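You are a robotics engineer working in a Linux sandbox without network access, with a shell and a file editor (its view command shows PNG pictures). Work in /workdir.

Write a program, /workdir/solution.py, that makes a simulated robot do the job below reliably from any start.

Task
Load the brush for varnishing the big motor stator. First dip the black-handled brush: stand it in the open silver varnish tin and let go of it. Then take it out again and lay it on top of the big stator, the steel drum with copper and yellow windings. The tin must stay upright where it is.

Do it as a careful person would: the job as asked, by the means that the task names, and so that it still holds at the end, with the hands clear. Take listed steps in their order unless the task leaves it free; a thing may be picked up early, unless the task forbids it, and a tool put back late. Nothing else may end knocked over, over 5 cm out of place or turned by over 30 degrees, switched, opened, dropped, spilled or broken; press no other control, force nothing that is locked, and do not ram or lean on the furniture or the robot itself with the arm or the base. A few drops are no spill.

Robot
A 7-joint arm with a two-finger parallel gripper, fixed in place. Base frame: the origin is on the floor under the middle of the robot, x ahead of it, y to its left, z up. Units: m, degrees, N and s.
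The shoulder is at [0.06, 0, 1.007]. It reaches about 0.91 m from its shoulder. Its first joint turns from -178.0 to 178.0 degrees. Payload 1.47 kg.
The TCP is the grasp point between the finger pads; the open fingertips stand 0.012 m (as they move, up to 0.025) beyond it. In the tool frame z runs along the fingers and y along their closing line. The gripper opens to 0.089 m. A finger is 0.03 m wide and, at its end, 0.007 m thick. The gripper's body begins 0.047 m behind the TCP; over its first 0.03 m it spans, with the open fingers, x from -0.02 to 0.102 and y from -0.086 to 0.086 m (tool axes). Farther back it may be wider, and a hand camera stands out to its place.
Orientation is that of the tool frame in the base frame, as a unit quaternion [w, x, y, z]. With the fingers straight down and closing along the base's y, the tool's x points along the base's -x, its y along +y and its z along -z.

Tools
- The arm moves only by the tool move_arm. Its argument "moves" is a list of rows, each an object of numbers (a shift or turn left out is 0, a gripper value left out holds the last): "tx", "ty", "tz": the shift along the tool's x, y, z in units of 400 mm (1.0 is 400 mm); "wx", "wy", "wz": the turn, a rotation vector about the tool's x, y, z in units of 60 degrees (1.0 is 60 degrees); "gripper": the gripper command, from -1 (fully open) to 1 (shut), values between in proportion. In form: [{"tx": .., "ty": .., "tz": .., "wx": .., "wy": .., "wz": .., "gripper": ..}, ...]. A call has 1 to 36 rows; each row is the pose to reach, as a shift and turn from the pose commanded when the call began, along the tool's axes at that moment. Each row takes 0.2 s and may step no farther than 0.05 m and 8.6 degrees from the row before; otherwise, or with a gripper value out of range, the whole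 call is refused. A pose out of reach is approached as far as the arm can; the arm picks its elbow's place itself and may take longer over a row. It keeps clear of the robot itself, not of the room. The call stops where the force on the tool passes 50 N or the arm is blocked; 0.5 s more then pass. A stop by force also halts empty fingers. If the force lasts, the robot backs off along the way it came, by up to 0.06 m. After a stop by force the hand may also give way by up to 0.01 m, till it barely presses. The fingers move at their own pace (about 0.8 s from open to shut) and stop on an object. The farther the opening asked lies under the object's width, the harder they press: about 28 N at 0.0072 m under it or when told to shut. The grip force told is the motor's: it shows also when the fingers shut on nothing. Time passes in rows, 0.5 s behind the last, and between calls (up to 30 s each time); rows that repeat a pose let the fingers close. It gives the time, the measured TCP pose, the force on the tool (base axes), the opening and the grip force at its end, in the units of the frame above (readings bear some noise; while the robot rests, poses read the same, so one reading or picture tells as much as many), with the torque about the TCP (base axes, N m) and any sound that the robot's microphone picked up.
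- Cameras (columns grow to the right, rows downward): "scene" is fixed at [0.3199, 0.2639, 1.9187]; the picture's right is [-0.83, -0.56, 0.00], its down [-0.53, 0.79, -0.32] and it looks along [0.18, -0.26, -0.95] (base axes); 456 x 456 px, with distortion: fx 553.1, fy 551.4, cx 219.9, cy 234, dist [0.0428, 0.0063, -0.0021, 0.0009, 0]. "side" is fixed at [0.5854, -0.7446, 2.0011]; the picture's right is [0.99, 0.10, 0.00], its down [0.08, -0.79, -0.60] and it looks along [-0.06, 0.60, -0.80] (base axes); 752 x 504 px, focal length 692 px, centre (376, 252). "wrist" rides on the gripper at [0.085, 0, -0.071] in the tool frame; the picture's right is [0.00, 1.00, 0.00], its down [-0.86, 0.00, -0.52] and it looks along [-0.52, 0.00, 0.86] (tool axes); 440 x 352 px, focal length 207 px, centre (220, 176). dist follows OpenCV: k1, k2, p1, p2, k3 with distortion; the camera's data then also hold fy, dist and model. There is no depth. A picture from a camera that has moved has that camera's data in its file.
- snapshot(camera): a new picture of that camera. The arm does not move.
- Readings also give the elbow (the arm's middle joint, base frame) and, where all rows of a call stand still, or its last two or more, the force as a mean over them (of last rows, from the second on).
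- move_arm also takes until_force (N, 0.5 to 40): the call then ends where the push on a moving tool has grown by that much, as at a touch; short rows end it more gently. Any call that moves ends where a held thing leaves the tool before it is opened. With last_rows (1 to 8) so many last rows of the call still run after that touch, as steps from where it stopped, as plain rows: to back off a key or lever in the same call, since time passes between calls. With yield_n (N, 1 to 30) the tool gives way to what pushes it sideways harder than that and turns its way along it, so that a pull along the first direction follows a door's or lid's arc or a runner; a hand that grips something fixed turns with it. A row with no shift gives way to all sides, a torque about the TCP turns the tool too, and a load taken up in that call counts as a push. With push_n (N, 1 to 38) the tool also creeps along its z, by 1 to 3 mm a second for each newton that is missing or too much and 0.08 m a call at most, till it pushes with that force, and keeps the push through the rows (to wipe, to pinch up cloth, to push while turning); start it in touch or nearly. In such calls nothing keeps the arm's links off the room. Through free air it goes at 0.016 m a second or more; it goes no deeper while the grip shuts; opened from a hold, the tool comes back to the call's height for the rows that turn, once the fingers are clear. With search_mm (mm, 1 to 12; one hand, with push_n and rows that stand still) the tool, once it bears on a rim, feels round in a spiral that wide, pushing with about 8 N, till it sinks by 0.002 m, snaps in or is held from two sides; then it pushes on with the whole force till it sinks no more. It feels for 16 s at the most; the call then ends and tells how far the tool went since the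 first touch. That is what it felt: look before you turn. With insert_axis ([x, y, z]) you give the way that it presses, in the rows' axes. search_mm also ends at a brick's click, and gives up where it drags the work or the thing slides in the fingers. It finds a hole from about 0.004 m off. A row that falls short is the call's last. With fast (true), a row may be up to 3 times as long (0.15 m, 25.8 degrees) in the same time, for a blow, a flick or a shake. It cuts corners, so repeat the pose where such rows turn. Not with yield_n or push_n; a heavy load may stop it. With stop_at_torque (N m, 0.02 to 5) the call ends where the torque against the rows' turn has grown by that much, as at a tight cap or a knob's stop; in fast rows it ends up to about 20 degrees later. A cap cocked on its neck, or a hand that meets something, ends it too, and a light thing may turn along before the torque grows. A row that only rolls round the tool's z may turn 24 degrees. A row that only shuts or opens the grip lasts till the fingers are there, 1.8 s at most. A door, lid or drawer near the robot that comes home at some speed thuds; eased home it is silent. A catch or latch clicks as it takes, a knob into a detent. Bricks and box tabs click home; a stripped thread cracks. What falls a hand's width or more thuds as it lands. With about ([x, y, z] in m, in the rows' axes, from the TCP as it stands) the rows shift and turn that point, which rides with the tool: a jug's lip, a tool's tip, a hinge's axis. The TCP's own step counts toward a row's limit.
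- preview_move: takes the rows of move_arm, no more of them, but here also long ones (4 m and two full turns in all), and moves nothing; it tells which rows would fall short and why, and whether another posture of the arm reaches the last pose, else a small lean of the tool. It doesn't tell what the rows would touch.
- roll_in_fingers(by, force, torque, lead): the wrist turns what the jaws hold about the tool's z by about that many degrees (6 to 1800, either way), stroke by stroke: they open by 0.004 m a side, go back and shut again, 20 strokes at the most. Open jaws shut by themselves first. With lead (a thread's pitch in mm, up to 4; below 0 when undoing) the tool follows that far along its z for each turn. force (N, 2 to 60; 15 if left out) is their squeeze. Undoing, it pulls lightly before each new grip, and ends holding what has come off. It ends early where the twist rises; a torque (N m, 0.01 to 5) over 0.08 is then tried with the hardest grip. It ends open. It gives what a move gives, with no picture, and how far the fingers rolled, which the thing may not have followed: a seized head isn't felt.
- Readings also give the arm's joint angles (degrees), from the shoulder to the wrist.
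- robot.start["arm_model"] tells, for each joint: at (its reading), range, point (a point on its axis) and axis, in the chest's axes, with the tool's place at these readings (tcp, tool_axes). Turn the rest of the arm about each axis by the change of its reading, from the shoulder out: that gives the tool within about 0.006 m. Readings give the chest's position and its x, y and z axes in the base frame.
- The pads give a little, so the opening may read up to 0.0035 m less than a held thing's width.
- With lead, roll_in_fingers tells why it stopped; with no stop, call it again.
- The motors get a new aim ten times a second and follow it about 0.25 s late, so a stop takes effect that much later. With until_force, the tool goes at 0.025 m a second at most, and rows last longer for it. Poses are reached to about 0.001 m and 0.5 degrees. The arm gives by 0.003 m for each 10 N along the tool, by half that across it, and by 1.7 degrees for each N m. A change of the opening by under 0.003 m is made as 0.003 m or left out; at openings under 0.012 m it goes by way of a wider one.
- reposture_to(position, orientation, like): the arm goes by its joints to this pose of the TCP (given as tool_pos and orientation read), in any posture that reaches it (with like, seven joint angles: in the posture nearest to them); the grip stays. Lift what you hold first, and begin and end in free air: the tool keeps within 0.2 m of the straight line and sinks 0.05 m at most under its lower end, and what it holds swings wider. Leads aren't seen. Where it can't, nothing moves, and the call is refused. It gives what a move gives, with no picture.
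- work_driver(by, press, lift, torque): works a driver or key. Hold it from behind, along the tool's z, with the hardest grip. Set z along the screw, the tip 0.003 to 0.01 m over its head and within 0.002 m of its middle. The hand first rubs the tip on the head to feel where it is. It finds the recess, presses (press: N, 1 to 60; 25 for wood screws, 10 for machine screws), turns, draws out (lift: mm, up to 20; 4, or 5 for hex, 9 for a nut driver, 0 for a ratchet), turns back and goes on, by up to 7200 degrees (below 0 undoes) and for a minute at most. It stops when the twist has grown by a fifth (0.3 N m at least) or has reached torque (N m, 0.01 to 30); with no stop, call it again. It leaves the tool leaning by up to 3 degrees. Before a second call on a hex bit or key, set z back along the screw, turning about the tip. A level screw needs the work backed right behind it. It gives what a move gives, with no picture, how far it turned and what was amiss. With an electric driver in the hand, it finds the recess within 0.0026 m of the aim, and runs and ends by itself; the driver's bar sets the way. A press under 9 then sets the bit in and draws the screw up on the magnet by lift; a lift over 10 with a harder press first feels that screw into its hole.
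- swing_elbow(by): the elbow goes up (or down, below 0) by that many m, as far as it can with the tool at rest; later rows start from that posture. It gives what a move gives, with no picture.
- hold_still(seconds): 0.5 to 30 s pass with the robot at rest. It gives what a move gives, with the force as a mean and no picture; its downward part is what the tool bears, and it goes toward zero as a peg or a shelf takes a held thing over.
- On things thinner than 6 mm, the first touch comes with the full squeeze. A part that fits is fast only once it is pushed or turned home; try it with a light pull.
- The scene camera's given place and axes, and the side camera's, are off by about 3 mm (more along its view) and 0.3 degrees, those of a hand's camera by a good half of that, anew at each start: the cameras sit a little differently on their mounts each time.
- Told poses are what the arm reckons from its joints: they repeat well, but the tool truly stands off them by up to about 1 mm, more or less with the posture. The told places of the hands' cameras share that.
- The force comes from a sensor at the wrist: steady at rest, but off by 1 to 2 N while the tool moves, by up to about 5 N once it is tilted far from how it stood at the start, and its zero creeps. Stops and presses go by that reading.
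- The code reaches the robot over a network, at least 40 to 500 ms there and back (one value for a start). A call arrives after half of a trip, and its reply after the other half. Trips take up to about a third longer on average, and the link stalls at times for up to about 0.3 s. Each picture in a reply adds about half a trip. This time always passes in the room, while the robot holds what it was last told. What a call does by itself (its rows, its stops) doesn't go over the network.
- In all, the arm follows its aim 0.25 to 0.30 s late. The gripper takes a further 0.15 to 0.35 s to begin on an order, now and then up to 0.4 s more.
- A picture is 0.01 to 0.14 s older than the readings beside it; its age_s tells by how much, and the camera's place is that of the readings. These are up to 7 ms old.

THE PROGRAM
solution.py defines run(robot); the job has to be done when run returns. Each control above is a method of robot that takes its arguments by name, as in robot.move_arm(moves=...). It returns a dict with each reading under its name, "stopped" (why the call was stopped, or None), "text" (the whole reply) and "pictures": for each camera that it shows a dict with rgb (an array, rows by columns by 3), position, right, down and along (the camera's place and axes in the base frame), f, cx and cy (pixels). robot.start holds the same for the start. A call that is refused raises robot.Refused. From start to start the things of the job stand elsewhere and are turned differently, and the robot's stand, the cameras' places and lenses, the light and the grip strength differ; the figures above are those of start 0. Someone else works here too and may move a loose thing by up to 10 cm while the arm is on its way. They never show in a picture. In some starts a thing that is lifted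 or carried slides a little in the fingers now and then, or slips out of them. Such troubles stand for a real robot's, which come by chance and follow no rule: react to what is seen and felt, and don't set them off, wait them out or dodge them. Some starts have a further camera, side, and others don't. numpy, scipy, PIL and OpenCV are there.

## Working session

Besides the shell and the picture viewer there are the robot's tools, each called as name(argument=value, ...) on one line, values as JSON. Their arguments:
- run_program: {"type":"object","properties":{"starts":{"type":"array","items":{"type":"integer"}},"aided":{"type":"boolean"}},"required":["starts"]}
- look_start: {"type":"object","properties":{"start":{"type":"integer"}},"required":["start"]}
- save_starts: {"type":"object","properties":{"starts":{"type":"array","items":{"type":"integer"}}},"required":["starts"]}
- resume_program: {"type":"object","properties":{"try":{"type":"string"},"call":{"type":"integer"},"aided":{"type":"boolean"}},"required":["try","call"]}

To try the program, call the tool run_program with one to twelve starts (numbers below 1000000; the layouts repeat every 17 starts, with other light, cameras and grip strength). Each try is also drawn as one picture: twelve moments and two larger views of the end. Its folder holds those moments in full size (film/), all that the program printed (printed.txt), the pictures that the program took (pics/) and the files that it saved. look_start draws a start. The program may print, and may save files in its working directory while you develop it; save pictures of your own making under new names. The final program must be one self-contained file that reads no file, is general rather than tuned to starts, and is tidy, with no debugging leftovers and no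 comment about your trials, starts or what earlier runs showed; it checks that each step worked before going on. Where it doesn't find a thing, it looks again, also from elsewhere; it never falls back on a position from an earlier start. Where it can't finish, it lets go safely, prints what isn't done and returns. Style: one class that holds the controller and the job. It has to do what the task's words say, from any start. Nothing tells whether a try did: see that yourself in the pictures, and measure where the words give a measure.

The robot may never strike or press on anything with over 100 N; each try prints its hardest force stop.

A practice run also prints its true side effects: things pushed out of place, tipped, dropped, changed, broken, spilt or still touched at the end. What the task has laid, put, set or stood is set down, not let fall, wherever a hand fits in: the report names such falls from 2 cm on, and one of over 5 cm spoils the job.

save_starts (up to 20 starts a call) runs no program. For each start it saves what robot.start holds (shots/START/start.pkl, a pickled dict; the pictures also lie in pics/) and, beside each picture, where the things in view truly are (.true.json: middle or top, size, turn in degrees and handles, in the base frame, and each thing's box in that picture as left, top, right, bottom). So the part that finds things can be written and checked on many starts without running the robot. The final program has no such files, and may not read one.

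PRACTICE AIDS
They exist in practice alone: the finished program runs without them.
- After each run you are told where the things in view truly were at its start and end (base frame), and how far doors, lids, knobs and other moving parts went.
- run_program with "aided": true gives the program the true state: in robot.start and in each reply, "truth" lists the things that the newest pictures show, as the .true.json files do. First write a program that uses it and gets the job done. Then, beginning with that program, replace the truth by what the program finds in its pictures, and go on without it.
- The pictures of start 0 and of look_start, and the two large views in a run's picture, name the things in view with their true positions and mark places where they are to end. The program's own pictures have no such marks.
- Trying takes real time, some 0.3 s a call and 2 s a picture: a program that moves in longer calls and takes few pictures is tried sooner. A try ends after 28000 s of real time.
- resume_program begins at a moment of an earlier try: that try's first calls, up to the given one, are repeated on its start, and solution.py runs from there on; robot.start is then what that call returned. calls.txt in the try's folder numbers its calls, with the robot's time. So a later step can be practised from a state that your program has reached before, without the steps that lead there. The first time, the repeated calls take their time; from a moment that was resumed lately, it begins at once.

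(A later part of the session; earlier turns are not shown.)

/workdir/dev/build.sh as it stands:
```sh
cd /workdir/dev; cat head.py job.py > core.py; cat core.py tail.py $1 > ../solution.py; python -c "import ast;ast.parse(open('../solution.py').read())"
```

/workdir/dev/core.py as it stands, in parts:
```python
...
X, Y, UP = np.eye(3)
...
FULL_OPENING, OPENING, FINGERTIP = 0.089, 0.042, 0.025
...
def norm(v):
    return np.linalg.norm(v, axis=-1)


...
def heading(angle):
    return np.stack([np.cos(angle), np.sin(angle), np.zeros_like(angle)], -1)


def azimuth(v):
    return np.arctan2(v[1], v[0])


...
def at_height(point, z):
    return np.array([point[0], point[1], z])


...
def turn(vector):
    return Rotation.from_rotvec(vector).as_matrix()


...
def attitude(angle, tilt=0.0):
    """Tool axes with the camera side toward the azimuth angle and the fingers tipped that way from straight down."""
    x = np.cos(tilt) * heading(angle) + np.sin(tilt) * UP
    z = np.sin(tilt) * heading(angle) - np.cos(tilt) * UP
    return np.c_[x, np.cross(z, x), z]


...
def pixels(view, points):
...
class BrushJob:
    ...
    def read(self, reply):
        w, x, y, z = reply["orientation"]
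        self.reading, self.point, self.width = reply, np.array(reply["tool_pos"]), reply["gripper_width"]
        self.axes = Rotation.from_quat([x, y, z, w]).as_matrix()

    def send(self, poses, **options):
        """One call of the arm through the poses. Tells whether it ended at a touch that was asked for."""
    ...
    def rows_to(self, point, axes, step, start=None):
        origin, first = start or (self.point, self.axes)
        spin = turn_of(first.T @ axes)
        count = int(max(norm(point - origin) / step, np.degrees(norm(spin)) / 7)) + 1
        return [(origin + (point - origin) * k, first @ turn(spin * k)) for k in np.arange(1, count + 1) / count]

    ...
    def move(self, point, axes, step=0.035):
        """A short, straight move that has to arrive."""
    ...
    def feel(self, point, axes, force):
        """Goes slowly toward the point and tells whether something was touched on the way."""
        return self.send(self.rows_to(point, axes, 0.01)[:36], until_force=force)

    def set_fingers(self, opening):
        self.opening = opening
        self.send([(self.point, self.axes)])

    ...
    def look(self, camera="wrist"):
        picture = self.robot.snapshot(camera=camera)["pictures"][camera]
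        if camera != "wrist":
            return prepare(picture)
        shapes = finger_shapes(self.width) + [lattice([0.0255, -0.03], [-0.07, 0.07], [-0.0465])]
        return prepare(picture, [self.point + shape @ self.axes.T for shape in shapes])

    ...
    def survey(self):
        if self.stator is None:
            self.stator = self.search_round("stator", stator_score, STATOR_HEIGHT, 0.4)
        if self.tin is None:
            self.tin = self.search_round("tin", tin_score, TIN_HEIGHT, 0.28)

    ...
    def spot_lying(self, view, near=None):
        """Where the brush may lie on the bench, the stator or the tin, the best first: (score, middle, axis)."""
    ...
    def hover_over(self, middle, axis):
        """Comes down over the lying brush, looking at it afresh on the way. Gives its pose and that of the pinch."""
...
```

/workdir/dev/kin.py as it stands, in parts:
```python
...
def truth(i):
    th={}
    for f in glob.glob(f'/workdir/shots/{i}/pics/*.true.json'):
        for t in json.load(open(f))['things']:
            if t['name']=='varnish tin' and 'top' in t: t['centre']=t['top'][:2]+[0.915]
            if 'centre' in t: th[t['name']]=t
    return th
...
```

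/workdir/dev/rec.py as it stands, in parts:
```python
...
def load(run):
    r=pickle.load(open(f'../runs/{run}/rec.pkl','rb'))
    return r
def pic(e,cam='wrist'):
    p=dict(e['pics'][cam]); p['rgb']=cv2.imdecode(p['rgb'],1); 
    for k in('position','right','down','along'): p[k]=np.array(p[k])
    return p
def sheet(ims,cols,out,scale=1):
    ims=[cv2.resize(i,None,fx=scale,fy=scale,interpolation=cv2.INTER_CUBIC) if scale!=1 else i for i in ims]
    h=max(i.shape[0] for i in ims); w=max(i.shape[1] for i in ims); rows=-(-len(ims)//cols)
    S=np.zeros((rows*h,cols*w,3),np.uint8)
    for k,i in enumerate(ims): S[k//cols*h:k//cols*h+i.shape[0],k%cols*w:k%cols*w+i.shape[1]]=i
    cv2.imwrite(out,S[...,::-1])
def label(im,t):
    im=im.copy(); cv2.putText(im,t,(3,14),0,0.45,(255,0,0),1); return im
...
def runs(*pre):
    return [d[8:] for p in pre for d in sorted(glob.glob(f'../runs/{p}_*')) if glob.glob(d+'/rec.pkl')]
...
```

```bash
cd /workdir/runs && sed -n 20,60p 015_start15000/log.txt | cut -c1-260; echo; awk '/<drop>/{f=1} f' 015_start16000/log.txt | head -60 | cut -c1-220
```

```text
14 fetch_brush/pick_up move_ t 17.9 p [ 0.53  -0.185  0.878] tilt 0 w 0.0203 ez 1.27 j7 -159 | brush [ 0.557 -0.226  0.856] y-58.0 t3 rel [-49.   0.  23.]
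15 fetch_brush/pick_up move_ t 19.0 p [ 0.531 -0.185  0.908] tilt 0 w 0.0203 ez 1.28 j7 -156 | brush [ 0.557 -0.227  0.886] y-58.0 t3 rel [-50.  -0.  22.] est [-50.   0.  23.] 0.0
16 stand_in_tin/travel move_ t 21.5 p [ 0.542 -0.122  1.089] tilt 0 w 0.0184 ez 1.29 j7 -118 | brush [ 0.55  -0.171  1.065] y-81.0 t17 rel [-49.  -0.  24.] est [-50.   0.  23.] 0.0
      find_pitch: 1.2 True
18 stand_in_tin/travel move_ t 24.3 p [0.537 0.015 1.09 ] tilt 0 w 0.0184 ez 1.30 j7 -44 | brush [ 0.503 -0.021  1.066] y-133.0 t18 rel [-50.   0.  24.] est [-50.   0.  23.] 0.0
      find_pitch: 1.5 True
20 stand_in_tin/travel move_ t 27.1 p [0.496 0.14  1.09 ] tilt 0 w 0.0184 ez 1.30 j7 26 | brush [0.446 0.145 1.066] y175.0 t18 rel [-50.  -0.  24.] est [-50.   0.  23.] 0.0
      find_pitch: 1.2 True
22 stand_in_tin/travel move_ t 29.9 p [0.424 0.245 1.114] tilt 0 w 0.0184 ez 1.30 j7 96 | brush [0.398 0.287 1.089] y122.0 t18 rel [-50.  -0.  24.] est [-50.   0.  23.] 0.0
      find_pitch: 1.5 True
24 stand_in_tin/travel move_ t 31.2 p [0.414 0.254 1.12 ] tilt 0 w 0.0 ez 1.30 j7 104 | brush [0.466 0.368 0.864] y-175.0 t170 rel [-81. -95. 257.] est [-50.   0.  23.] 0.0 STOP stopped in row 2: the held thing left the tool; the commanded pose is now the meas
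PRINT Trying again: the brush slipped out of the fingers.
25 fetch_brush/spot_standing/travel move_ t 34.1 p [0.429 0.361 1.11 ] tilt 35 w 0.0416 ez 1.26 j7 115 | brush [0.466 0.364 0.857] y-179.0 t170 rel [-134.  -33.  215.]
      find_round: tin_score [0.4176 0.2478 0.98  ] 0.67
27 fetch_brush/spot_standing/travel move_ t 36.6 p [0.325 0.302 1.11 ] tilt 35 w 0.0416 ez 1.30 j7 127 | brush [0.466 0.364 0.857] y-179.0 t170 rel [-141. -154.  210.]
      find_round: tin_score [0.4178 0.2475 0.98  ] 0.70
      find_standing: 0.43 [0.4078 0.268  0.9722] [ 0.0512 -0.1421 -0.9885]
29 fetch_brush/take_from_tin/travel move_ t 39.7 p [0.342 0.3   1.108] tilt 29 w 0.0416 ez 1.30 j7 83 | brush [0.466 0.364 0.857] y-179.0 t170 rel [  -2. -187.  218.]
30 fetch_brush/take_from_tin/travel move_ t 42.2 p [0.363 0.296 1.106] tilt 22 w 0.0416 ez 1.30 j7 33 | brush [0.466 0.364 0.857] y-179.0 t170 rel [ 119. -114.  223.]
31 fetch_brush/take_from_tin/travel move_ t 44.7 p [0.383 0.292 1.104] tilt 15 w 0.0416 ez 1.30 j7 -18 | brush [0.466 0.364 0.857] y-179.0 t170 rel [142.   9. 230.]
32 fetch_brush/take_from_tin/travel move_ t 47.2 p [0.401 0.288 1.102] tilt 9 w 0.0416 ez 1.30 j7 -64 | brush [0.466 0.364 0.857] y-179.0 t170 rel [ 87.  86. 234.]
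33 fetch_brush/take_from_tin move_ t 48.1 p [0.403 0.283 1.082] tilt 8 w 0.0416 ez 1.30 j7 -64 | brush [0.466 0.364 0.857] y-179.0 t170 rel [ 87.  87. 214.]
34 fetch_brush/take_from_tin/feel move_ t 50.4 p [0.404 0.278 1.042] tilt 9 w 0.0416 ez 1.30 j7 -63 | brush [0.466 0.364 0.857] y-179.0 t170 rel [ 87.  87. 173.]
35 fetch_brush/take_from_tin move_ t 52.1 p [0.403 0.278 1.042] tilt 9 w 0.0 ez 1.30 j7 -63 | brush [0.466 0.364 0.857] y-179.0 t170 rel [ 87.  88. 174.]
36 fetch_brush/take_from_tin move_ t 53.0 p [0.403 0.278 1.042] tilt 9 w 0.0 ez 1.30 j7 -63 | brush [0.466 0.364 0.857] y-179.0 t170 rel [ 87.  88. 174.]
37 fetch_brush/take_from_tin move_ t 54.7 p [0.403 0.278 1.042] tilt 9 w 0.0416 ez 1.30 j7 -63 | brush [0.466 0.364 0.857] y-179.0 t170 rel [ 87.  88. 174.]
38 fetch_brush/take_from_tin move_ t 55.8 p [0.401 0.287 1.101] tilt 9 w 0.0416 ez 1.30 j7 -64 | brush [0.466 0.364 0.857] y-179.0 t170 rel [ 88.  87. 234.]
PRINT Trying again: the fingers got no firm hold of the brush.
39 fetch_brush/spot_standing/travel move_ t 58.4 p [0.41  0.302 1.104] tilt 15 w 0.0416 ez 1.30 j7 -21 | brush [0.466 0.364 0.857] y-179.0 t170 rel [124. -14. 229.]
40 fetch_brush/spot_standing/travel move_ t 60.9 p [0.419 0.32  1.106] tilt 22 w 0.0416 ez 1.29 j7 27 | brush [0.466 0.364 0.857] y-179.0 t170 rel [  60. -113.  223.]
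41 fetch_brush/spot_standing/travel move_ t 63.4 p [0.427 0.338 1.109] tilt 29 w 0.0416 ez 1.27 j7 73 | brush [0.466 0.364 0.857] y-179.0 t170 rel [ -65. -119.  217.]
42 fetch_brush/spot_standing/travel move_ t 65.9 p [0.436 0.354 1.109] tilt 35 w 0.0416 ez 1.25 j7 112 | brush [0.466 0.364 0.857] y-179.0 t170 rel [-143.  -33.  208.]
      find_round: tin_score [0.4172 0.2479 0.98  ] 0.69
44 fetch_brush/spot_standing/travel move_ t 68.3 p [0.325 0.305 1.11 ] tilt 35 w 0.0416 ez 1.30 j7 128 | brush [0.466 0.364 0.857] y-179.0 t170 rel [-141. -153.  210.]
      find_round: tin_score [0.4177 0.2479 0.98  ] 0.69
      find_standing: 0.33 [0.4073 0.2694 0.9727] [ 0.0869 -0.0774 -0.9932]
      find_lying: 0.36 [0.462 0.372 0.856] -179 ; 0.14 [0.619 0.077 0.856] 144
      find_lying: 0.21 [0.639 0.058 1.04 ] -40 ; 0.20 [0.575 0.109 1.04 ] 145
      find_lying: 0.10 [0.373 0.313 0.986] -38 ; 0.09 [0.407 0.274 0.986] -53
47 fetch_brush/hover_over/travel move_ t 73.3 p [0.409 0.344 1.096] tilt 18 w 0.0416 ez 1.29 j7 84 | brush [0.466 0.364 0.857] y-179.0 t170 rel [-29. -88. 228.]
48 fetch_brush/hover_over/travel move_ t 75.8 p [0.513 0.372 1.088] tilt 0 w 0.0416 ez 1.25 j7 32 | brush [0.466 0.364 0.857] y-179.0 t170 rel [-48.   8. 231.]

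PRINT <drop>
54 lay_on_stator/travel move_ t 74.4 p [0.443 0.114 1.187] tilt 43 w 0.0396 ez 1.30 j7 122 | brush [0.429 0.05  0.857] y78.0 t5 rel [-164.   90.  280.] est [-56.   0.  15.] -0.2 {'heard': 'thud'}
55 lay_on_stator/travel move_ t 76.9 p [0.56  0.098 1.171] tilt 13 w 0.0 ez 1.29 j7 128 | brush [0.429 0.05  0.857] y78.0 t5 rel [ 36. 151. 307.] est [-56.   0.  15.] -0.2
PRINT Trying again: the brush slipped out of the fingers.
      find_lying: 0.42 [0.428 0.058 0.856] 78 ; 0.15 [0.713 0.127 0.856] -36
      find_lying: 0.24 [0.625 0.088 1.04 ] 134 ; 0.19 [0.634 0.103 1.04 ] 169
      find_lying: 0.14 [0.257 0.204 0.986] -46 ; 0.12 [0.38  0.174 0.986] -25
57 fetch_brush/hover_over/travel move_ t 82.0 p [0.418 0.008 1.016] tilt 0 w 0.0415 ez 1.30 j7 104 | brush [0.429 0.05  0.857] y78.0 t5 rel [-43.  -3. 159.]
      find_lying: 0.33 [0.429 0.048 0.856] 78 ; 0.16 [0.268 0.134 0.856] -51
      find_lying: 
      find_lying: 0.02 [0.278 0.121 0.986] 116 ; 0.01 [0.272 0.122 0.986] 142
59 fetch_brush/hover_over move_ t 83.8 p [ 0.419 -0.001  0.921] tilt 0 w 0.0415 ez 1.30 j7 102 | brush [0.429 0.05  0.857] y78.0 t5 rel [-53.   0.  64.]
      find_lying: 0.20 [0.429 0.052 0.856] 78 ; 0.16 [0.282 0.112 0.856] -54
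      find_lying: 
      find_lying: 
61 fetch_brush/hover_over/travel move_ t 86.6 p [ 0.418 -0.001  1.017] tilt 0 w 0.0415 ez 1.30 j7 103 | brush [0.429 0.05  0.857] y78.0 t5 rel [-52.   1. 160.]
      find_lying: 0.30 [0.428 0.048 0.856] 78 ; 0.17 [0.302 0.079 0.856] 120
      find_lying: 
      find_lying: 0.02 [0.274 0.114 0.986] 119 ; 0.01 [0.286 0.108 0.986] -38
63 fetch_brush/hover_over move_ t 88.5 p [ 0.418 -0.002  0.92 ] tilt 0 w 0.0415 ez 1.30 j7 102 | brush [0.429 0.05  0.857] y78.0 t5 rel [-53.  -1.  64.]
      find_lying: 0.21 [0.429 0.052 0.856] 79 ; 0.14 [0.281 0.112 0.856] -54
      find_lying: 
      find_lying: 
65 fetch_brush/hover_over/travel move_ t 91.2 p [ 0.418 -0.001  1.016] tilt 0 w 0.0415 ez 1.30 j7 102 | brush [0.429 0.05  0.857] y78.0 t5 rel [-52.  -0. 159.]
      find_lying: 0.30 [0.428 0.048 0.856] 78 ; 0.17 [0.302 0.08  0.856] 120
      find_lying: 
      find_lying: 0.02 [0.276 0.115 0.986] 117 ; 0.01 [0.27  0.117 0.986] 141
67 fetch_brush/hover_over move_ t 93.1 p [ 0.418 -0.001  0.921] tilt 0 w 0.0415 ez 1.30 j7 103 | brush [0.429 0.05  0.857] y78.0 t5 rel [-53.   0.  64.]
      find_lying: 0.22 [0.429 0.052 0.856] 78 ; 0.14 [0.276 0.119 0.856] -54
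      find_lying: 
      find_lying: 
69 fetch_brush/hover_over/travel move_ t 95.9 p [ 0.418 -0.001  1.016] tilt 0 w 0.0415 ez 1.30 j7 102 | brush [0.429 0.05  0.857] y78.0 t5 rel [-52.  -0. 160.]
      find_lying: 0.30 [0.429 0.048 0.856] 78 ; 0.18 [0.302 0.079 0.856] 120
      find_lying: 
      find_lying: 0.02 [0.278 0.118 0.986] 115 ; 0.01 [0.264 0.123 0.986] 148
71 fetch_brush/hover_over move_ t 97.8 p [ 0.418 -0.002  0.92 ] tilt 0 w 0.0415 ez 1.30 j7 102 | brush [0.429 0.05  0.857] y78.0 t5 rel [-54.  -1.  63.]
      find_lying: 0.21 [0.429 0.051 0.856] 78 ; 0.15 [0.435 0.032 0.856] -100
      find_lying: 
      find_lying: 
      find_lying: 0.31 [0.426 0.052 0.856] 79 ; 0.14 [0.08  0.433 0.856] -119
      find_lying: 0.20 [0.673 0.152 1.04 ] -30 ; 0.15 [0.72  0.104 1.04 ] -45
      find_lying: 0.06 [0.393 0.135 0.986] 119 ; 0.05 [0.328 0.229 0.986] -67
74 fetch_brush/views/travel move_ t 103.1 p [0.505 0.061 1.103] tilt 0 w 0.0415 ez 1.30 j7 101 | brush [0.429 0.05  0.857] y78.0 t5 rel [ 14.  75. 246.]
75 fetch_brush/views/travel move_ t 105.6 p [0.581 0.146 1.287] tilt 17 w 0.0415 ez 1.28 j7 101 | brush [0.429 0.05  0.857] y78.0 t5 rel [100. 279. 360.]
      find_lying: 0.25 [0.428 0.047 0.856] 79 ; 0.13 [0.801 0.232 0.856] -144
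      find_lying: 0.19 [0.702 0.131 1.04 ] 132 ; 0.18 [0.746 0.079 1.04 ] 159
      find_lying: 0.11 [0.357 0.24  0.986] -96 ; 0.06 [0.347 0.188 0.986] -68
      find_lying: 0.41 [0.428 0.058 0.856] 78 ; 0.15 [0.713 0.127 0.856] -36
      find_lying: 0.17 [0.628 0.081 1.04 ] 17 ; 0.16 [0.6   0.074 1.04 ] 18
      find_lying: 0.13 [0.257 0.204 0.986] -46 ; 0.12 [0.38  0.174 0.986] -25
      find_lying: 0.37 [0.425 0.052 0.856] 79 ; 0.16 [0.304 0.106 0.856] -51
      find_lying: 0.20 [0.673 0.152 1.04 ] -30 ; 0.15 [0.72  0.105 1.04 ] -44
      find_lying: 0.12 [0.308 0.235 0.986] -74 ; 0.11 [0.35  0.236 0.986] -115
79 fetch_brush/views/travel move_ t 113.9 p [ 0.544 -0.071  1.235] tilt 7 w 0.0415 ez 1.29 j7 99 | brush [0.429 0.05  0.857] y78.0 t5 rel [-52. 186. 365.]
80 fetch_brush/views/travel move_ t 116.0 p [ 0.464 -0.2    1.197] tilt 0 w 0.0415 ez 1.30 j7 100 | brush [0.429 0.05  0.857] y78.0 t5 rel [-182.  177.  340.]
      find_lying: 0.26 [0.427 0.046 0.856] 78 ; 0.25 [0.286 0.009 0.856] 115
      find_lying: 0.10 [0.605 0.055 1.04 ] 46 ; 0.10 [ 0.665 -0.018  1.04 ] 43
      find_lying: 0.12 [0.404 0.194 0.986] -149 ; 0.12 [0.385 0.188 0.986] -176
      find_lying: 0.42 [0.428 0.057 0.856] 78 ; 0.16 [0.713 0.127 0.856] -36
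      find_lying: 0.19 [0.675 0.166 1.04 ] -38 ; 0.16 [0.672 0.169 1.04 ] 142
```

View /workdir/runs/015_start16000/film.png

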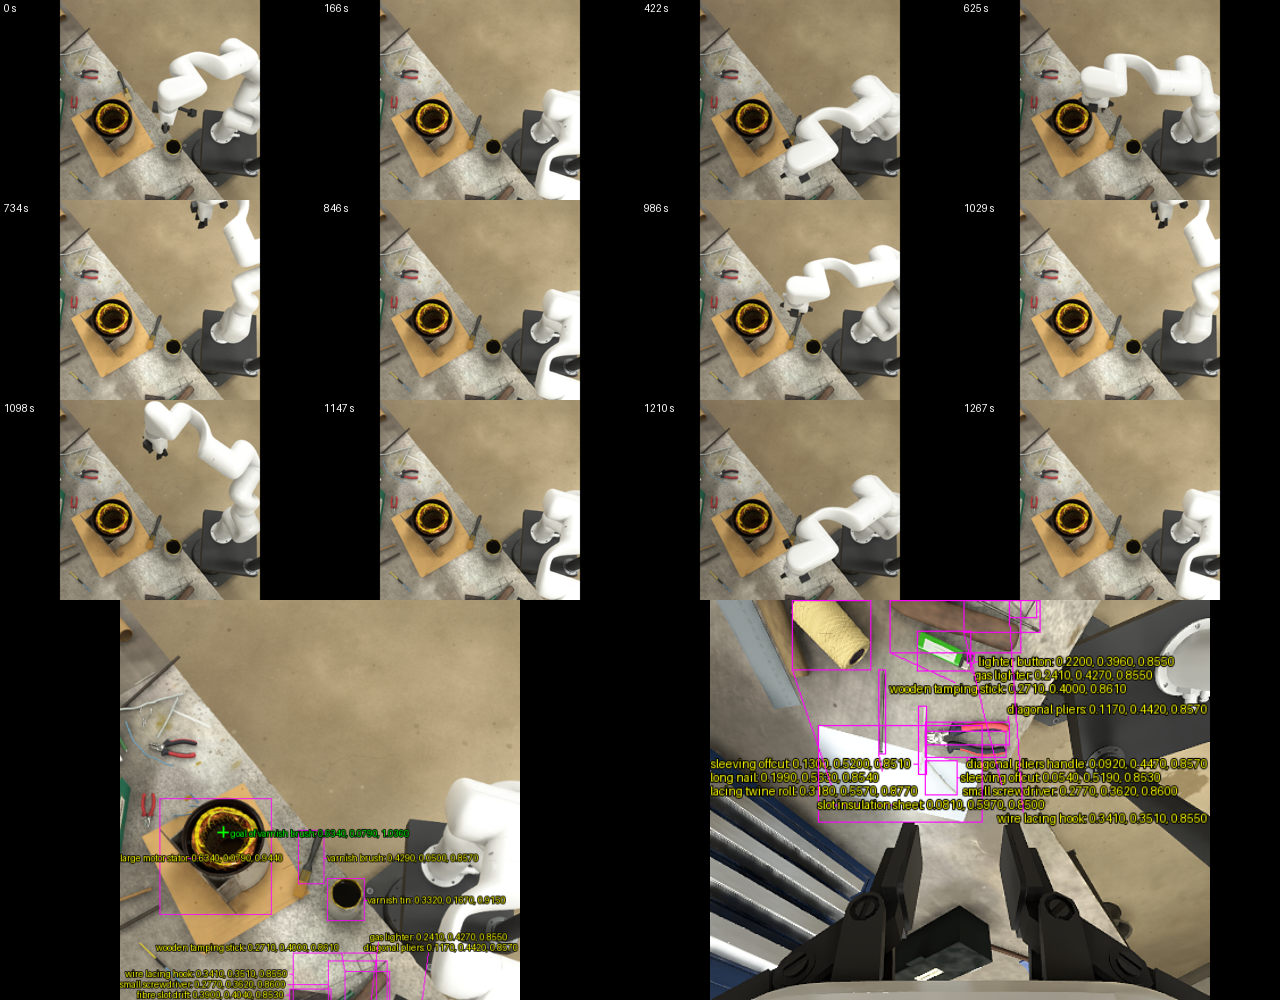

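```bash
cd /workdir/dev && cat > v1.py <<'E'
from rec import *
ims=[]
for run in ['015_start12000','015_start13000','015_start14000','015_start15000','015_start16000','015_start17000']:
    R=load(run); c=[]
    k0=max(i for i,e in enumerate(R) if e['grip'] is not None and i<len(R)-60)
    if run.endswith('14000'): k0=35
    for e in R[k0+1:]:
        if 'wrist' in e['pics'] and e['name']=='snapshot':
            p=pic(e); b=np.array(e['truth']['varnish brush']['centre']); uv=pixels(p,b[None])[0]
            if 40<uv[0]<400 and 30<uv[1]<260: c.append((norm(b-p['position']),e['n'],p,e['truth']['varnish brush']))
    c.sort(key=lambda x:x[0])
    pick=[c[0]]+[x for x in c if x[0]>c[0][0]+0.04][:1]
    print(run,c[0][3])
    for d,n,p,t in pick: ims.append(label(p['rgb'],f'{run[9:]} #{n} {d:.2f}'))
sheet(ims,4,'o.png')
E
python v1.py | cut -c1-330
```

```text
015_start12000 {'name': 'varnish brush', 'centre': [0.462, 0.463, 0.877], 'size': [0.151, 0.027, 0.012], 'yaw': -93.0, 'tilt': 167, 'foot_top_z': [0.854, 0.901], 'n': 379}
015_start13000 {'name': 'varnish brush', 'centre': [0.504, -0.182, 0.986], 'size': [0.151, 0.027, 0.012], 'yaw': 61.0, 'tilt': 8, 'foot_top_z': [0.977, 0.994], 'n': 153}
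015_start14000 {'name': 'varnish brush', 'centre': [0.447, 0.104, 0.859], 'size': [0.151, 0.027, 0.012], 'yaw': 130.0, 'tilt': 166, 'foot_top_z': [0.849, 0.869], 'n': 47}
015_start15000 {'name': 'varnish brush', 'centre': [0.473, 0.135, 0.903], 'size': [0.151, 0.027, 0.012], 'yaw': 121.0, 'tilt': 138, 'foot_top_z': [0.848, 0.959], 'n': 466}
015_start16000 {'name': 'varnish brush', 'centre': [0.429, 0.05, 0.857], 'size': [0.151, 0.027, 0.012], 'yaw': 78.0, 'tilt': 5, 'foot_top_z': [0.848, 0.867], 'n': 413}
015_start17000 {'name': 'varnish brush', 'centre': [0.693, 0.306, 0.859], 'size': [0.151, 0.027, 0.012], 'yaw': -113.0, 'tilt': 176, 'foot_top_z': [0.85, 0.867], 'n': 151}
```

View /workdir/dev/o.png

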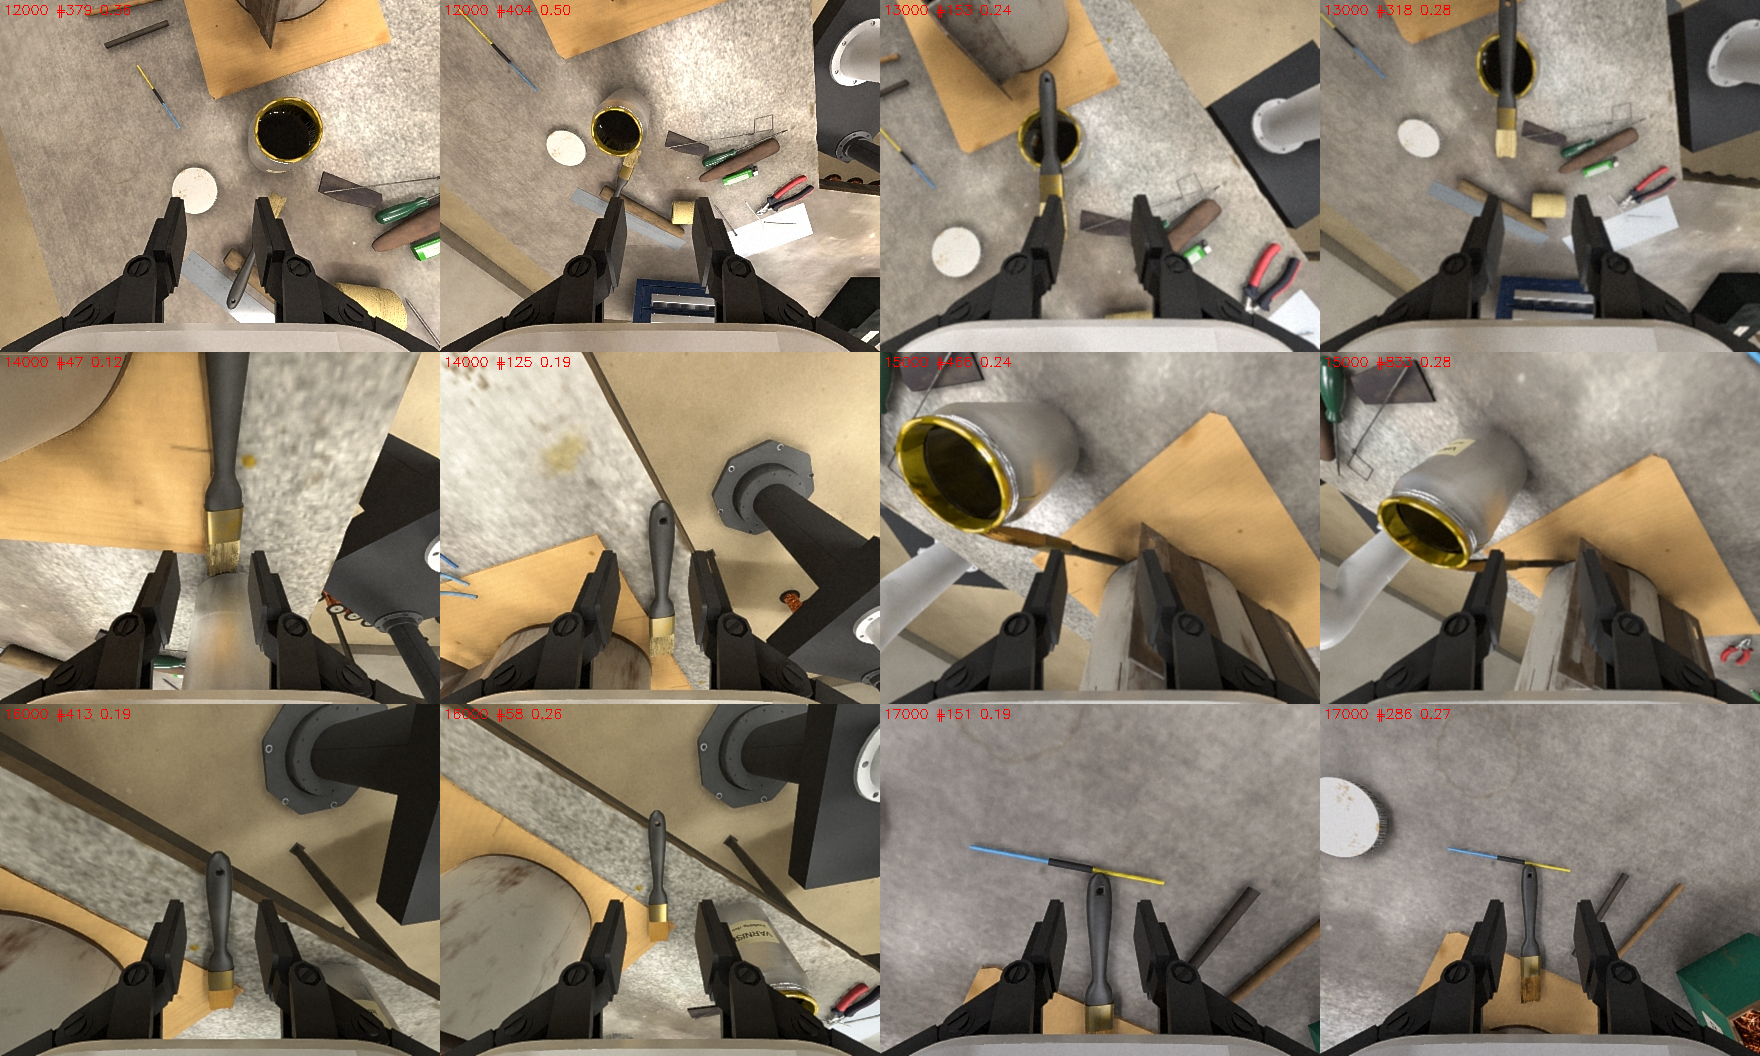

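```bash
cd /workdir/dev && cat > v2.py <<'E'
from rec import *
for run in runs('013','014','015'):
    R=load(run); out=[]; prev=None
    for e in R:
        if e['name']!='move_arm': continue
        if e['grip'] is not None:
            t=e['truth'].get('varnish brush'); 
            s=f"{e['w']*1000:.1f}"
            if s!=prev: out.append(s+(f"(t{t['tilt']})" if t and t['n']==e['n'] else '')+('' if prev else f" F{e['o']['finger_force']}"))
            prev=s
        elif prev: out.append('|'); prev=None
    print(run,' '.join(out)[:230])
E
python v2.py; grep -n "^2[2-4] " ../runs/015_start15000/calls.txt | cut -c1-300; python - <<'E'
import pickle
R=pickle.load(open('/workdir/runs/015_start15000/rec.pkl','rb'))
for e in R[12:26]:
    if e['name']=='move_arm': print(e['n'],e['o']['finger_force'],e['o']['ft_force'],e['o']['stopped'])
E
```

```text
013_start100 20.3 F27.8 20.0 19.3 17.6 | 17.6 F27.7 |
013_start101 20.3 F27.9 20.0 19.7 17.7 | 17.1 F28.2 11.6 |
013_start102 20.3 F21.9 20.0 | 20.0 F22.2 |
013_start103 20.1 F28.0 | 19.5 F27.8 |
013_start104 20.1 F27.7 | 18.9 F28.2 |
013_start105 19.9 F25.7 | 19.3 F25.8 |
013_start106 11.0 F26.9 9.1 8.4 0.0 |
013_start107 20.0 F25.9 | 19.2 F26.3 |
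013_start108 20.4 F28.1 20.0 | 20.0 F28.1 19.2 |
014_start106 20.1(t4) F26.9 19.8(t9) | 20.1(t63) F26.7 |
014_start111 20.0(t6) F27.9 | 20.0(t63) F27.5 |
014_start115 20.5(t3) F23.9 | 20.1(t63) F23.5 |
014_start117 20.4(t2) F27.8 19.7(t11) 18.7(t21) 17.7(t75) | 20.1(t64) F27.9 |
015_start10000 19.9(t4) F22.8 40.0(t4) 0.0(t4) | 19.9(t4) F23.1 19.6(t17) 19.3(t72) | 19.9(t64) F23.1 |
015_start11000 20.5(t3) F23.3 39.5(t176) 0.0(t176) | 20.0(t176) F23.4 | 20.0(t117) F23.1 |
015_start12000 20.0(t4) F27.8 19.2(t14) 39.5(t167) 0.0(t167) |
015_start13000 20.3(t4) F27.8 19.5(t14) 18.7(t22) 17.9(t53) 39.5(t8) 0.0(t8) |
015_start14000 19.9(t7) F27.6 40.6(t11) 0.0(t166) | 26.1(t161) F27.8 | 19.9(t171) F28.6 | 19.9(t116) F28.2 |
015_start15000 20.3(t3) F28.0 18.4(t17) 0.0(t170) | 20.0(t171) F27.8 | 20.0(t117) F27.4 39.7(t138) 0.0(t138) |
015_start16000 19.9(t4) F27.9 | 19.9(t63) F28.8 39.6(t5) 0.0(t5) |
015_start17000 20.0(t4) F27.9 | 20.0(t63) F27.4 39.6(t172) 0.0(t176) | 20.0(t177) F28.2 |
015_start18000 20.5(t2) F27.4 20.0(t9) 18.9(t51) 17.7(t74) | 20.0(t63) F27.8 39.6(t4) 0.0(t4) | 20.5(t3) F27.8 |
22:22 29.9 s move_arm
23:23 30.0 s snapshot
24:24 31.2 s move_arm
12 0.0 [0.2, 0.2, -0.1] None
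13 27.3 [0.0, 0.1, 0.0] None
14 27.4 [0.2, 0.2, 0.0] None
15 28.0 [0.5, 0.4, -0.6] None
16 27.7 [0.3, 0.0, -0.3] None
18 28.0 [0.2, 0.3, -0.7] None
20 28.0 [0.5, 0.0, -0.3] None
22 28.0 [0.4, 0.3, -0.2] None
24 20.2 [0.2, 0.2, -0.1] stopped in row 2: the held thing left the tool; the commanded pose is now the measured one
25 0.1 [-0.5, -0.1, 0.2] None
```

```bash
cd /workdir/dev && sed -n 12,21p ../runs/015_start15000/log.txt | cut -c1-250; cat > inj2.py <<'E'

def setup(spy,job):
    import os
    start=int(os.getcwd().split('start')[-1])
    def T(): return spy.truth['varnish brush']
    def state():
        t=T(); rel=spy.R.T@(np.array(t['centre'])-spy.p)*1000
        return f"{spy.o['gripper_width']*1000:.1f}/t{t['tilt']}/z{rel[2]:.0f}"
    def experiment():
        job.survey()
        _,middle,axis=job.spot_lying(job.look('scene'))[0]
        middle,axis,point,axes=job.hover_over(middle,axis)
        for station,under,lift in TRIALS:
            t=T(); middle=np.array(t['centre']); axis=heading(np.radians(t['yaw'])); axes=attitude(azimuth(-axis))
            point=at_height(middle+station*axis,0.876)
            job.move(point+0.02*UP,axes); job.feel(point-0.007*UP,axes,3); zt=job.point[2]
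            job.move(job.point+lift*UP,axes)
            job.set_fingers(0.0 if under is None else 0.020-under); job.send([(job.point,job.axes)]*3)
            out=[state()]; F=spy.o['finger_force']; p0=job.point.copy()
            job.move(p0+0.02*UP,axes); out.append(state())
            job.read(spy.hold_still(seconds=20)); out.append('still '+state())
            for k in range(3):
                rows=[]
                for j in range(3):
                    rows+=job.rows_to(p0+0.12*UP,turn(UP*0.3*(-1)**j)@axes,0.04,start=(p0+0.02*UP,axes))+job.rows_to(p0+0.02*UP,axes,0.04,start=(p0+0.12*UP,turn(UP*0.3*(-1)**j)@axes))
                job.send(rows); out.append(state())
            job.move(p0+0.002*UP,axes); job.set_fingers(OPENING); job.move(p0+0.03*UP,axes)
            spy.log.append(f"PRINT s{station} u{under} l{lift} zt{zt:.4f} F{F}: "+' '.join(out))
    job.run=experiment
TRIALS=[(-0.051,None,0.0015),(-0.051,None,0.0),(-0.051,0.0045,0.0),(-0.051,0.003,0.0),(-0.04,None,0.0),(-0.03,None,0.0),(-0.06,None,0.0),(-0.051,None,0.0)]
E
bash build.sh inj2.py
```

```text
      find_lying: 0.04 [ 0.531 -0.102  1.04 ] -135 ; 0.04 [ 0.527 -0.107  1.04 ] -157
8 fetch_brush/hover_over move_ t 11.3 p [ 0.53  -0.182  0.92 ] tilt 0 w 0.0416 ez 1.28 j7 -155 | brush [ 0.555 -0.227  0.856] y-58.0 t4 rel [-52.  -2.  64.]
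      find_lying: 0.45 [ 0.557 -0.227  0.856] -58 ; 0.18 [ 0.563 -0.237  0.856] -58
      find_lying: 
10 fetch_brush/pick_up move_ t 12.7 p [ 0.53  -0.184  0.896] tilt 0 w 0.0416 ez 1.27 j7 -157 | brush [ 0.555 -0.227  0.856] y-58.0 t4 rel [-50.  -2.  40.]
11 fetch_brush/pick_up/feel move_ t 14.6 p [ 0.53  -0.183  0.877] tilt 0 w 0.0416 ez 1.27 j7 -159 | brush [ 0.555 -0.227  0.856] y-58.0 t4 rel [-50.  -2.  21.] STOP stopped in row 3: the force on the tool changed by as much as was asked; the commande
12 fetch_brush/pick_up move_ t 15.5 p [ 0.53  -0.185  0.878] tilt 0 w 0.0416 ez 1.27 j7 -159 | brush [ 0.555 -0.227  0.856] y-58.0 t4 rel [-49.  -2.  22.]
13 fetch_brush/pick_up move_ t 17.0 p [ 0.53  -0.185  0.878] tilt 0 w 0.0203 ez 1.27 j7 -159 | brush [ 0.557 -0.226  0.856] y-58.0 t3 rel [-49.   0.  23.]
14 fetch_brush/pick_up move_ t 17.9 p [ 0.53  -0.185  0.878] tilt 0 w 0.0203 ez 1.27 j7 -159 | brush [ 0.557 -0.226  0.856] y-58.0 t3 rel [-49.   0.  23.]
15 fetch_brush/pick_up move_ t 19.0 p [ 0.531 -0.185  0.908] tilt 0 w 0.0203 ez 1.28 j7 -156 | brush [ 0.557 -0.227  0.886] y-58.0 t3 rel [-50.  -0.  22.] est [-50.   0.  23.] 0.0
```

run_program(starts=[15000,18000,17000], aided=true)

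```text
start 15000: the program crashed; ended at 51 s after 19 calls; force stops 0; side effects: varnish brush was dropped, not set down; varnish brush was let fall 10 cm into its place; picture: runs/016_start15000/film.png
truly, at the start (base frame, m): varnish brush middle [0.555, -0.227, 0.856], turned -58.0 degrees; large motor stator middle [0.564, 0.008, 0.944], turned -38.0 degrees; varnish tin middle [0.418, 0.248, 0.915], turned -59.0 degrees; cardboard sheet middle [0.585, 0.031, 0.852], turned -52.0 degrees; wire lacing hook middle [0.27, 0.28, 0.855], turned -149.0 degrees
truly, at the end (base frame, m): varnish brush middle [0.558, -0.231, 0.856], turned -45.0 degrees; large motor stator middle [0.564, 0.008, 0.944], turned -38.0 degrees; varnish brush bristles middle [0.624, -0.298, 0.856], turned to -0.3 degrees (shut -40.0, open 40.0); blue wire offcut middle [0.695, -0.12, 0.853], turned 175.0 degrees; blue wire offcut middle [0.703, -0.146, 0.851], turned 137.0 degrees; blue wire offcut middle [0.712, -0.094, 0.855], turned -169.0 degrees; cardboard sheet middle [0.585, 0.031, 0.852], turned -52.0 degrees; combination pliers middle [0.796, -0.275, 0.857], turned -13.0 degrees; combination pliers handle middle [0.79, -0.304, 0.857], turned to -0.0 degrees (shut 0.0, open 32.0); small red pliers handle middle [0.811, -0.1, 0.855], turned to 0.0 degrees (shut 0.0, open 32.0); thin sleeving offcut middle [0.782, -0.348, 0.851], turned -147.0 degrees; slot closing strip middle [0.762, -0.393, 0.851], turned -19.0 degrees; small red pliers middle [0.825, -0.09, 0.855], turned 101.0 degrees; blue lead wire middle [0.876, -0.282, 0.852]; small steel pliers middle [0.892, -0.381, 0.852], turned 95.0 degrees; tangled copper wad middle [0.931, -0.039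, 0.899], turned -84.0 degrees
truly, parts that move: varnish brush bristles turns from -40 (shut) to 40 (open) degrees: 0.2 at the start, -0.3 to 0.3 on the way, -0.3 at the end; small red pliers handle turns from 0 (shut) to 32 (open) degrees: 0 at the start, 0 to 0 on the way, 0 at the end; combination pliers handle turns from 0 (shut) to 32 (open) degrees: -0 at the start, -0 to -0 on the way, -0 at the end
Traceback (most recent call last):
  File "solution.py", line 892, in run
    job.run()
    ~~~~~~~^^
  File "solution.py", line 920, in experiment
    job.send(rows); out.append(state())
    ~~~~~~~~^^^^^^
  File "solution.py", line 416, in send
    raise self.Trouble(stopped)
<run_path>.BrushJob.Trouble: stopped in row 6: the held thing left the tool; the commanded pose is now the measured one

start 18000: the program crashed; ended at 322 s after 103 calls; force stops 1, the hardest at 50 N; side effects: varnish brush on the floor; varnish brush was dropped, not set down; picture: runs/016_start18000/film.png
truly, at the start (base frame, m): varnish brush middle [0.519, -0.216, 0.856], turned -50.0 degrees; large motor stator middle [0.564, 0.008, 0.944], turned -38.0 degrees; varnish tin middle [0.388, 0.221, 0.915], turned 128.0 degrees; wire lacing hook middle [0.27, 0.28, 0.855], turned -149.0 degrees; small screwdriver middle [0.206, 0.291, 0.86], turned -133.0 degrees; fibre slot drift middle [0.32, 0.334, 0.853], turned 2.0 degrees; wooden tamping stick middle [0.2, 0.329, 0.861], turned -127.0 degrees; lighter button middle [0.15, 0.326, 0.855], slid to -0.0 (shut 0.0, open 0.004); gas lighter middle [0.171, 0.357, 0.855], turned -133.0 degrees
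truly, at the end (base frame, m): varnish brush middle [0.55, -0.082, 0.006], turned 7.0 degrees; large motor stator middle [0.565, 0.032, 0.944], turned -50.0 degrees; cardboard sheet middle [0.588, 0.034, 0.852], turned -52.0 degrees; blue wire offcut middle [0.703, -0.146, 0.851], turned 137.0 degrees; blue wire offcut middle [0.714, -0.091, 0.855], turned -169.0 degrees; small red pliers handle middle [0.811, -0.1, 0.855], turned to 0.0 degrees (shut 0.0, open 32.0); varnish tin middle [0.388, 0.221, 0.915], turned 128.0 degrees; small red pliers middle [0.825, -0.09, 0.855], turned 101.0 degrees; combination pliers middle [0.796, -0.275, 0.857], turned -13.0 degrees; combination pliers handle middle [0.79, -0.304, 0.857], turned to -0.0 degrees (shut 0.0, open 32.0); thin sleeving offcut middle [0.782, -0.348, 0.851], turned -147.0 degrees; slot closing strip middle [0.762, -0.393, 0.851], turned -19.0 degrees; steel pin punch middle [0.781, 0.202, 0.855], turned 38.0 degrees; wooden stirring stick middle [0.83, 0.156, 0.854], turned 28.0 degrees; blue lead wire middle [0.876, -0.282, 0.852]; tangled copper wad middle [0.931, -0.039, 0.899], turned -84.0 degrees
truly, parts that move: lighter button slides from 0 (shut) to 4 (open) mm: -0 at the start, -0 to -0 on the way, -0 at the end; varnish brush bristles turns from -40 (shut) to 40 (open) degrees: 0.2 at the start, 0.2 to 0.3 on the way, 0.3 at the end; small red pliers handle turns from 0 (shut) to 32 (open) degrees: 0 at the start, 0 to 0 on the way, 0 at the end; combination pliers handle turns from 0 (shut) to 32 (open) degrees: -0 at the start, -0 to -0 on the way, -0 at the end
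Traceback (most recent call last):
  File "solution.py", line 892, in run
    job.run()
    ~~~~~~~^^
  File "solution.py", line 920, in experiment
    job.send(rows); out.append(state())
    ~~~~~~~~^^^^^^
  File "solution.py", line 416, in send
    raise self.Trouble(stopped)
<run_path>.BrushJob.Trouble: stopped in row 8: the force on the tool passed its limit at 50 N (the readings are from after the stop); the commanded pose is now the measured one

start 17000: the program ran to its end; ended at 383 s after 123 calls; force stops 0; side effects: none; picture: runs/016_start17000/film.png
truly, at the start (base frame, m): varnish brush middle [0.61, -0.207, 0.856], turned -7.0 degrees; large motor stator middle [0.564, 0.079, 0.944], turned -38.0 degrees; varnish tin middle [0.277, 0.187, 0.915], turned -113.0 degrees; wire lacing hook middle [0.27, 0.351, 0.855], turned -149.0 degrees; small screwdriver middle [0.206, 0.362, 0.86], turned -133.0 degrees; wooden tamping stick middle [0.2, 0.4, 0.861], turned -127.0 degrees; fibre slot drift middle [0.32, 0.404, 0.853], turned 2.0 degrees; gas lighter middle [0.171, 0.427, 0.855], turned -133.0 degrees
truly, at the end (base frame, m): varnish brush middle [0.608, -0.206, 0.856], turned -6.0 degrees; large motor stator middle [0.564, 0.079, 0.944], turned -38.0 degrees; varnish brush bristles middle [0.701, -0.215, 0.856], turned to 0.2 degrees (shut -40.0, open 40.0); blue wire offcut middle [0.703, -0.075, 0.851], turned 137.0 degrees; blue wire offcut middle [0.695, -0.049, 0.853], turned 175.0 degrees; combination pliers middle [0.796, -0.203, 0.857], turned -14.0 degrees; slot closing strip middle [0.762, -0.322, 0.851], turned -19.0 degrees; combination pliers handle middle [0.79, -0.233, 0.857], turned to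 0.7 degrees (shut 0.0, open 32.0); blue wire offcut middle [0.712, -0.023, 0.855], turned -169.0 degrees; thin sleeving offcut middle [0.782, -0.278, 0.851], turned -147.0 degrees; short white sleeving middle [0.83, -0.315, 0.853]; cardboard sheet middle [0.585, 0.101, 0.852], turned -52.0 degrees; small red pliers handle middle [0.811, -0.029, 0.855], turned to 0.0 degrees (shut 0.0, open 32.0); blue lead wire middle [0.876, -0.212, 0.852]; small red pliers middle [0.825, -0.02, 0.855], turned 101.0 degrees; small steel pliers middle [0.892, -0.31, 0.852], turned 95.0 degrees
truly, parts that move: small red pliers handle turns from 0 (shut) to 32 (open) degrees: 0 at the start, 0 to 0 on the way, 0 at the end; varnish brush bristles turns from -40 (shut) to 40 (open) degrees: 0.2 at the start, -0.3 to 0.3 on the way, 0.2 at the end; combination pliers handle turns from 0 (shut) to 32 (open) degrees: -0 at the start, -0 to 0.7 on the way, 0.7 at the end
```

```bash
cd /workdir/runs; grep -h PRINT 016_*/log.txt; cat 016_*/printed.txt | tail -5
```

```text
PRINT s-0.051 uNone l0.0015 zt0.8736 F27.5: 20.0/t4/z19 20.0/t4/z19 still 20.0/t4/z20 20.0/t4/z19 20.0/t4/z19 20.0/t4/z19
PRINT s-0.051 uNone l0.0 zt0.8737 F27.7: 20.5/t4/z19 20.0/t4/z19 still 20.0/t4/z19 20.0/t4/z19 20.0/t4/z19 20.0/t4/z19
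PRINT s-0.051 u0.0045 l0.0 zt0.8739 F11.1: 20.5/t3/z19 20.5/t4/z19 still 20.0/t4/z19 20.0/t4/z19 20.0/t4/z19 20.0/t4/z19
PRINT s-0.051 u0.003 l0.0 zt0.8738 F6.1: 20.0/t4/z19 20.0/t4/z20 still 20.0/t4/z19 20.0/t5/z19 20.0/t4/z19 20.0/t4/z19
PRINT s-0.04 uNone l0.0 zt0.8738 F28.3: 20.0/t4/z19 20.0/t4/z19 still 20.0/t4/z19 20.0/t3/z19 20.0/t4/z19 20.0/t3/z19
PRINT s-0.03 uNone l0.0 zt0.8739 F27.5: 20.0/t4/z19 20.0/t4/z19 still 20.0/t4/z20 20.0/t4/z19 20.0/t4/z19 20.0/t4/z19
PRINT s-0.06 uNone l0.0 zt0.8739 F28.1: 20.0/t3/z19 20.0/t4/z19 still 20.0/t4/z19 20.0/t4/z18 20.0/t4/z19 20.0/t4/z19
PRINT s-0.051 uNone l0.0 zt0.8737 F28.3: 20.0/t4/z20 20.0/t4/z19 still 20.0/t4/z19 20.0/t4/z19 20.0/t3/z20 20.0/t4/z20
PRINT s-0.051 uNone l0.0015 zt0.8738 F28.4: 20.0/t3/z19 20.0/t3/z19 still 20.0/t3/z19 20.0/t3/z19 20.0/t3/z19 20.0/t8/z19
PRINT s-0.051 uNone l0.0 zt0.8736 F28.4: 20.5/t3/z19 20.5/t3/z19 still 20.0/t3/z19 20.0/t3/z19 20.0/t3/z19 19.1/t17/z19
PRINT s-0.051 u0.0045 l0.0 zt0.8737 F13.3: 20.0/t3/z19 20.0/t3/z19 still 20.0/t3/z20 20.0/t3/z19 20.0/t3/z19 20.0/t9/z20
PRINT s-0.051 u0.003 l0.0 zt0.8738 F7.8: 20.0/t3/z19 20.0/t3/z19 still 20.0/t3/z19 20.0/t7/z19 20.0/t10/z20 19.6/t16/z20
PRINT s-0.04 uNone l0.0 zt0.8738 F28.4: 20.0/t4/z19 20.0/t4/z19 still 20.0/t4/z19 20.0/t4/z19 18.4/t22/z19 18.4/t22/z19
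PRINT s-0.03 uNone l0.0 zt0.8738 F27.6: 20.0/t3/z19 20.0/t3/z19 still 20.0/t3/z19 20.0/t8/z19 20.0/t8/z19 17.7/t28/z18
    job.send(rows); out.append(state())
    ~~~~~~~~^^^^^^
  File "solution.py", line 416, in send
    raise self.Trouble(stopped)
<run_path>.BrushJob.Trouble: stopped in row 8: the force on the tool passed its limit at 50 N (the readings are from after the stop); the commanded pose is now the measured one
```

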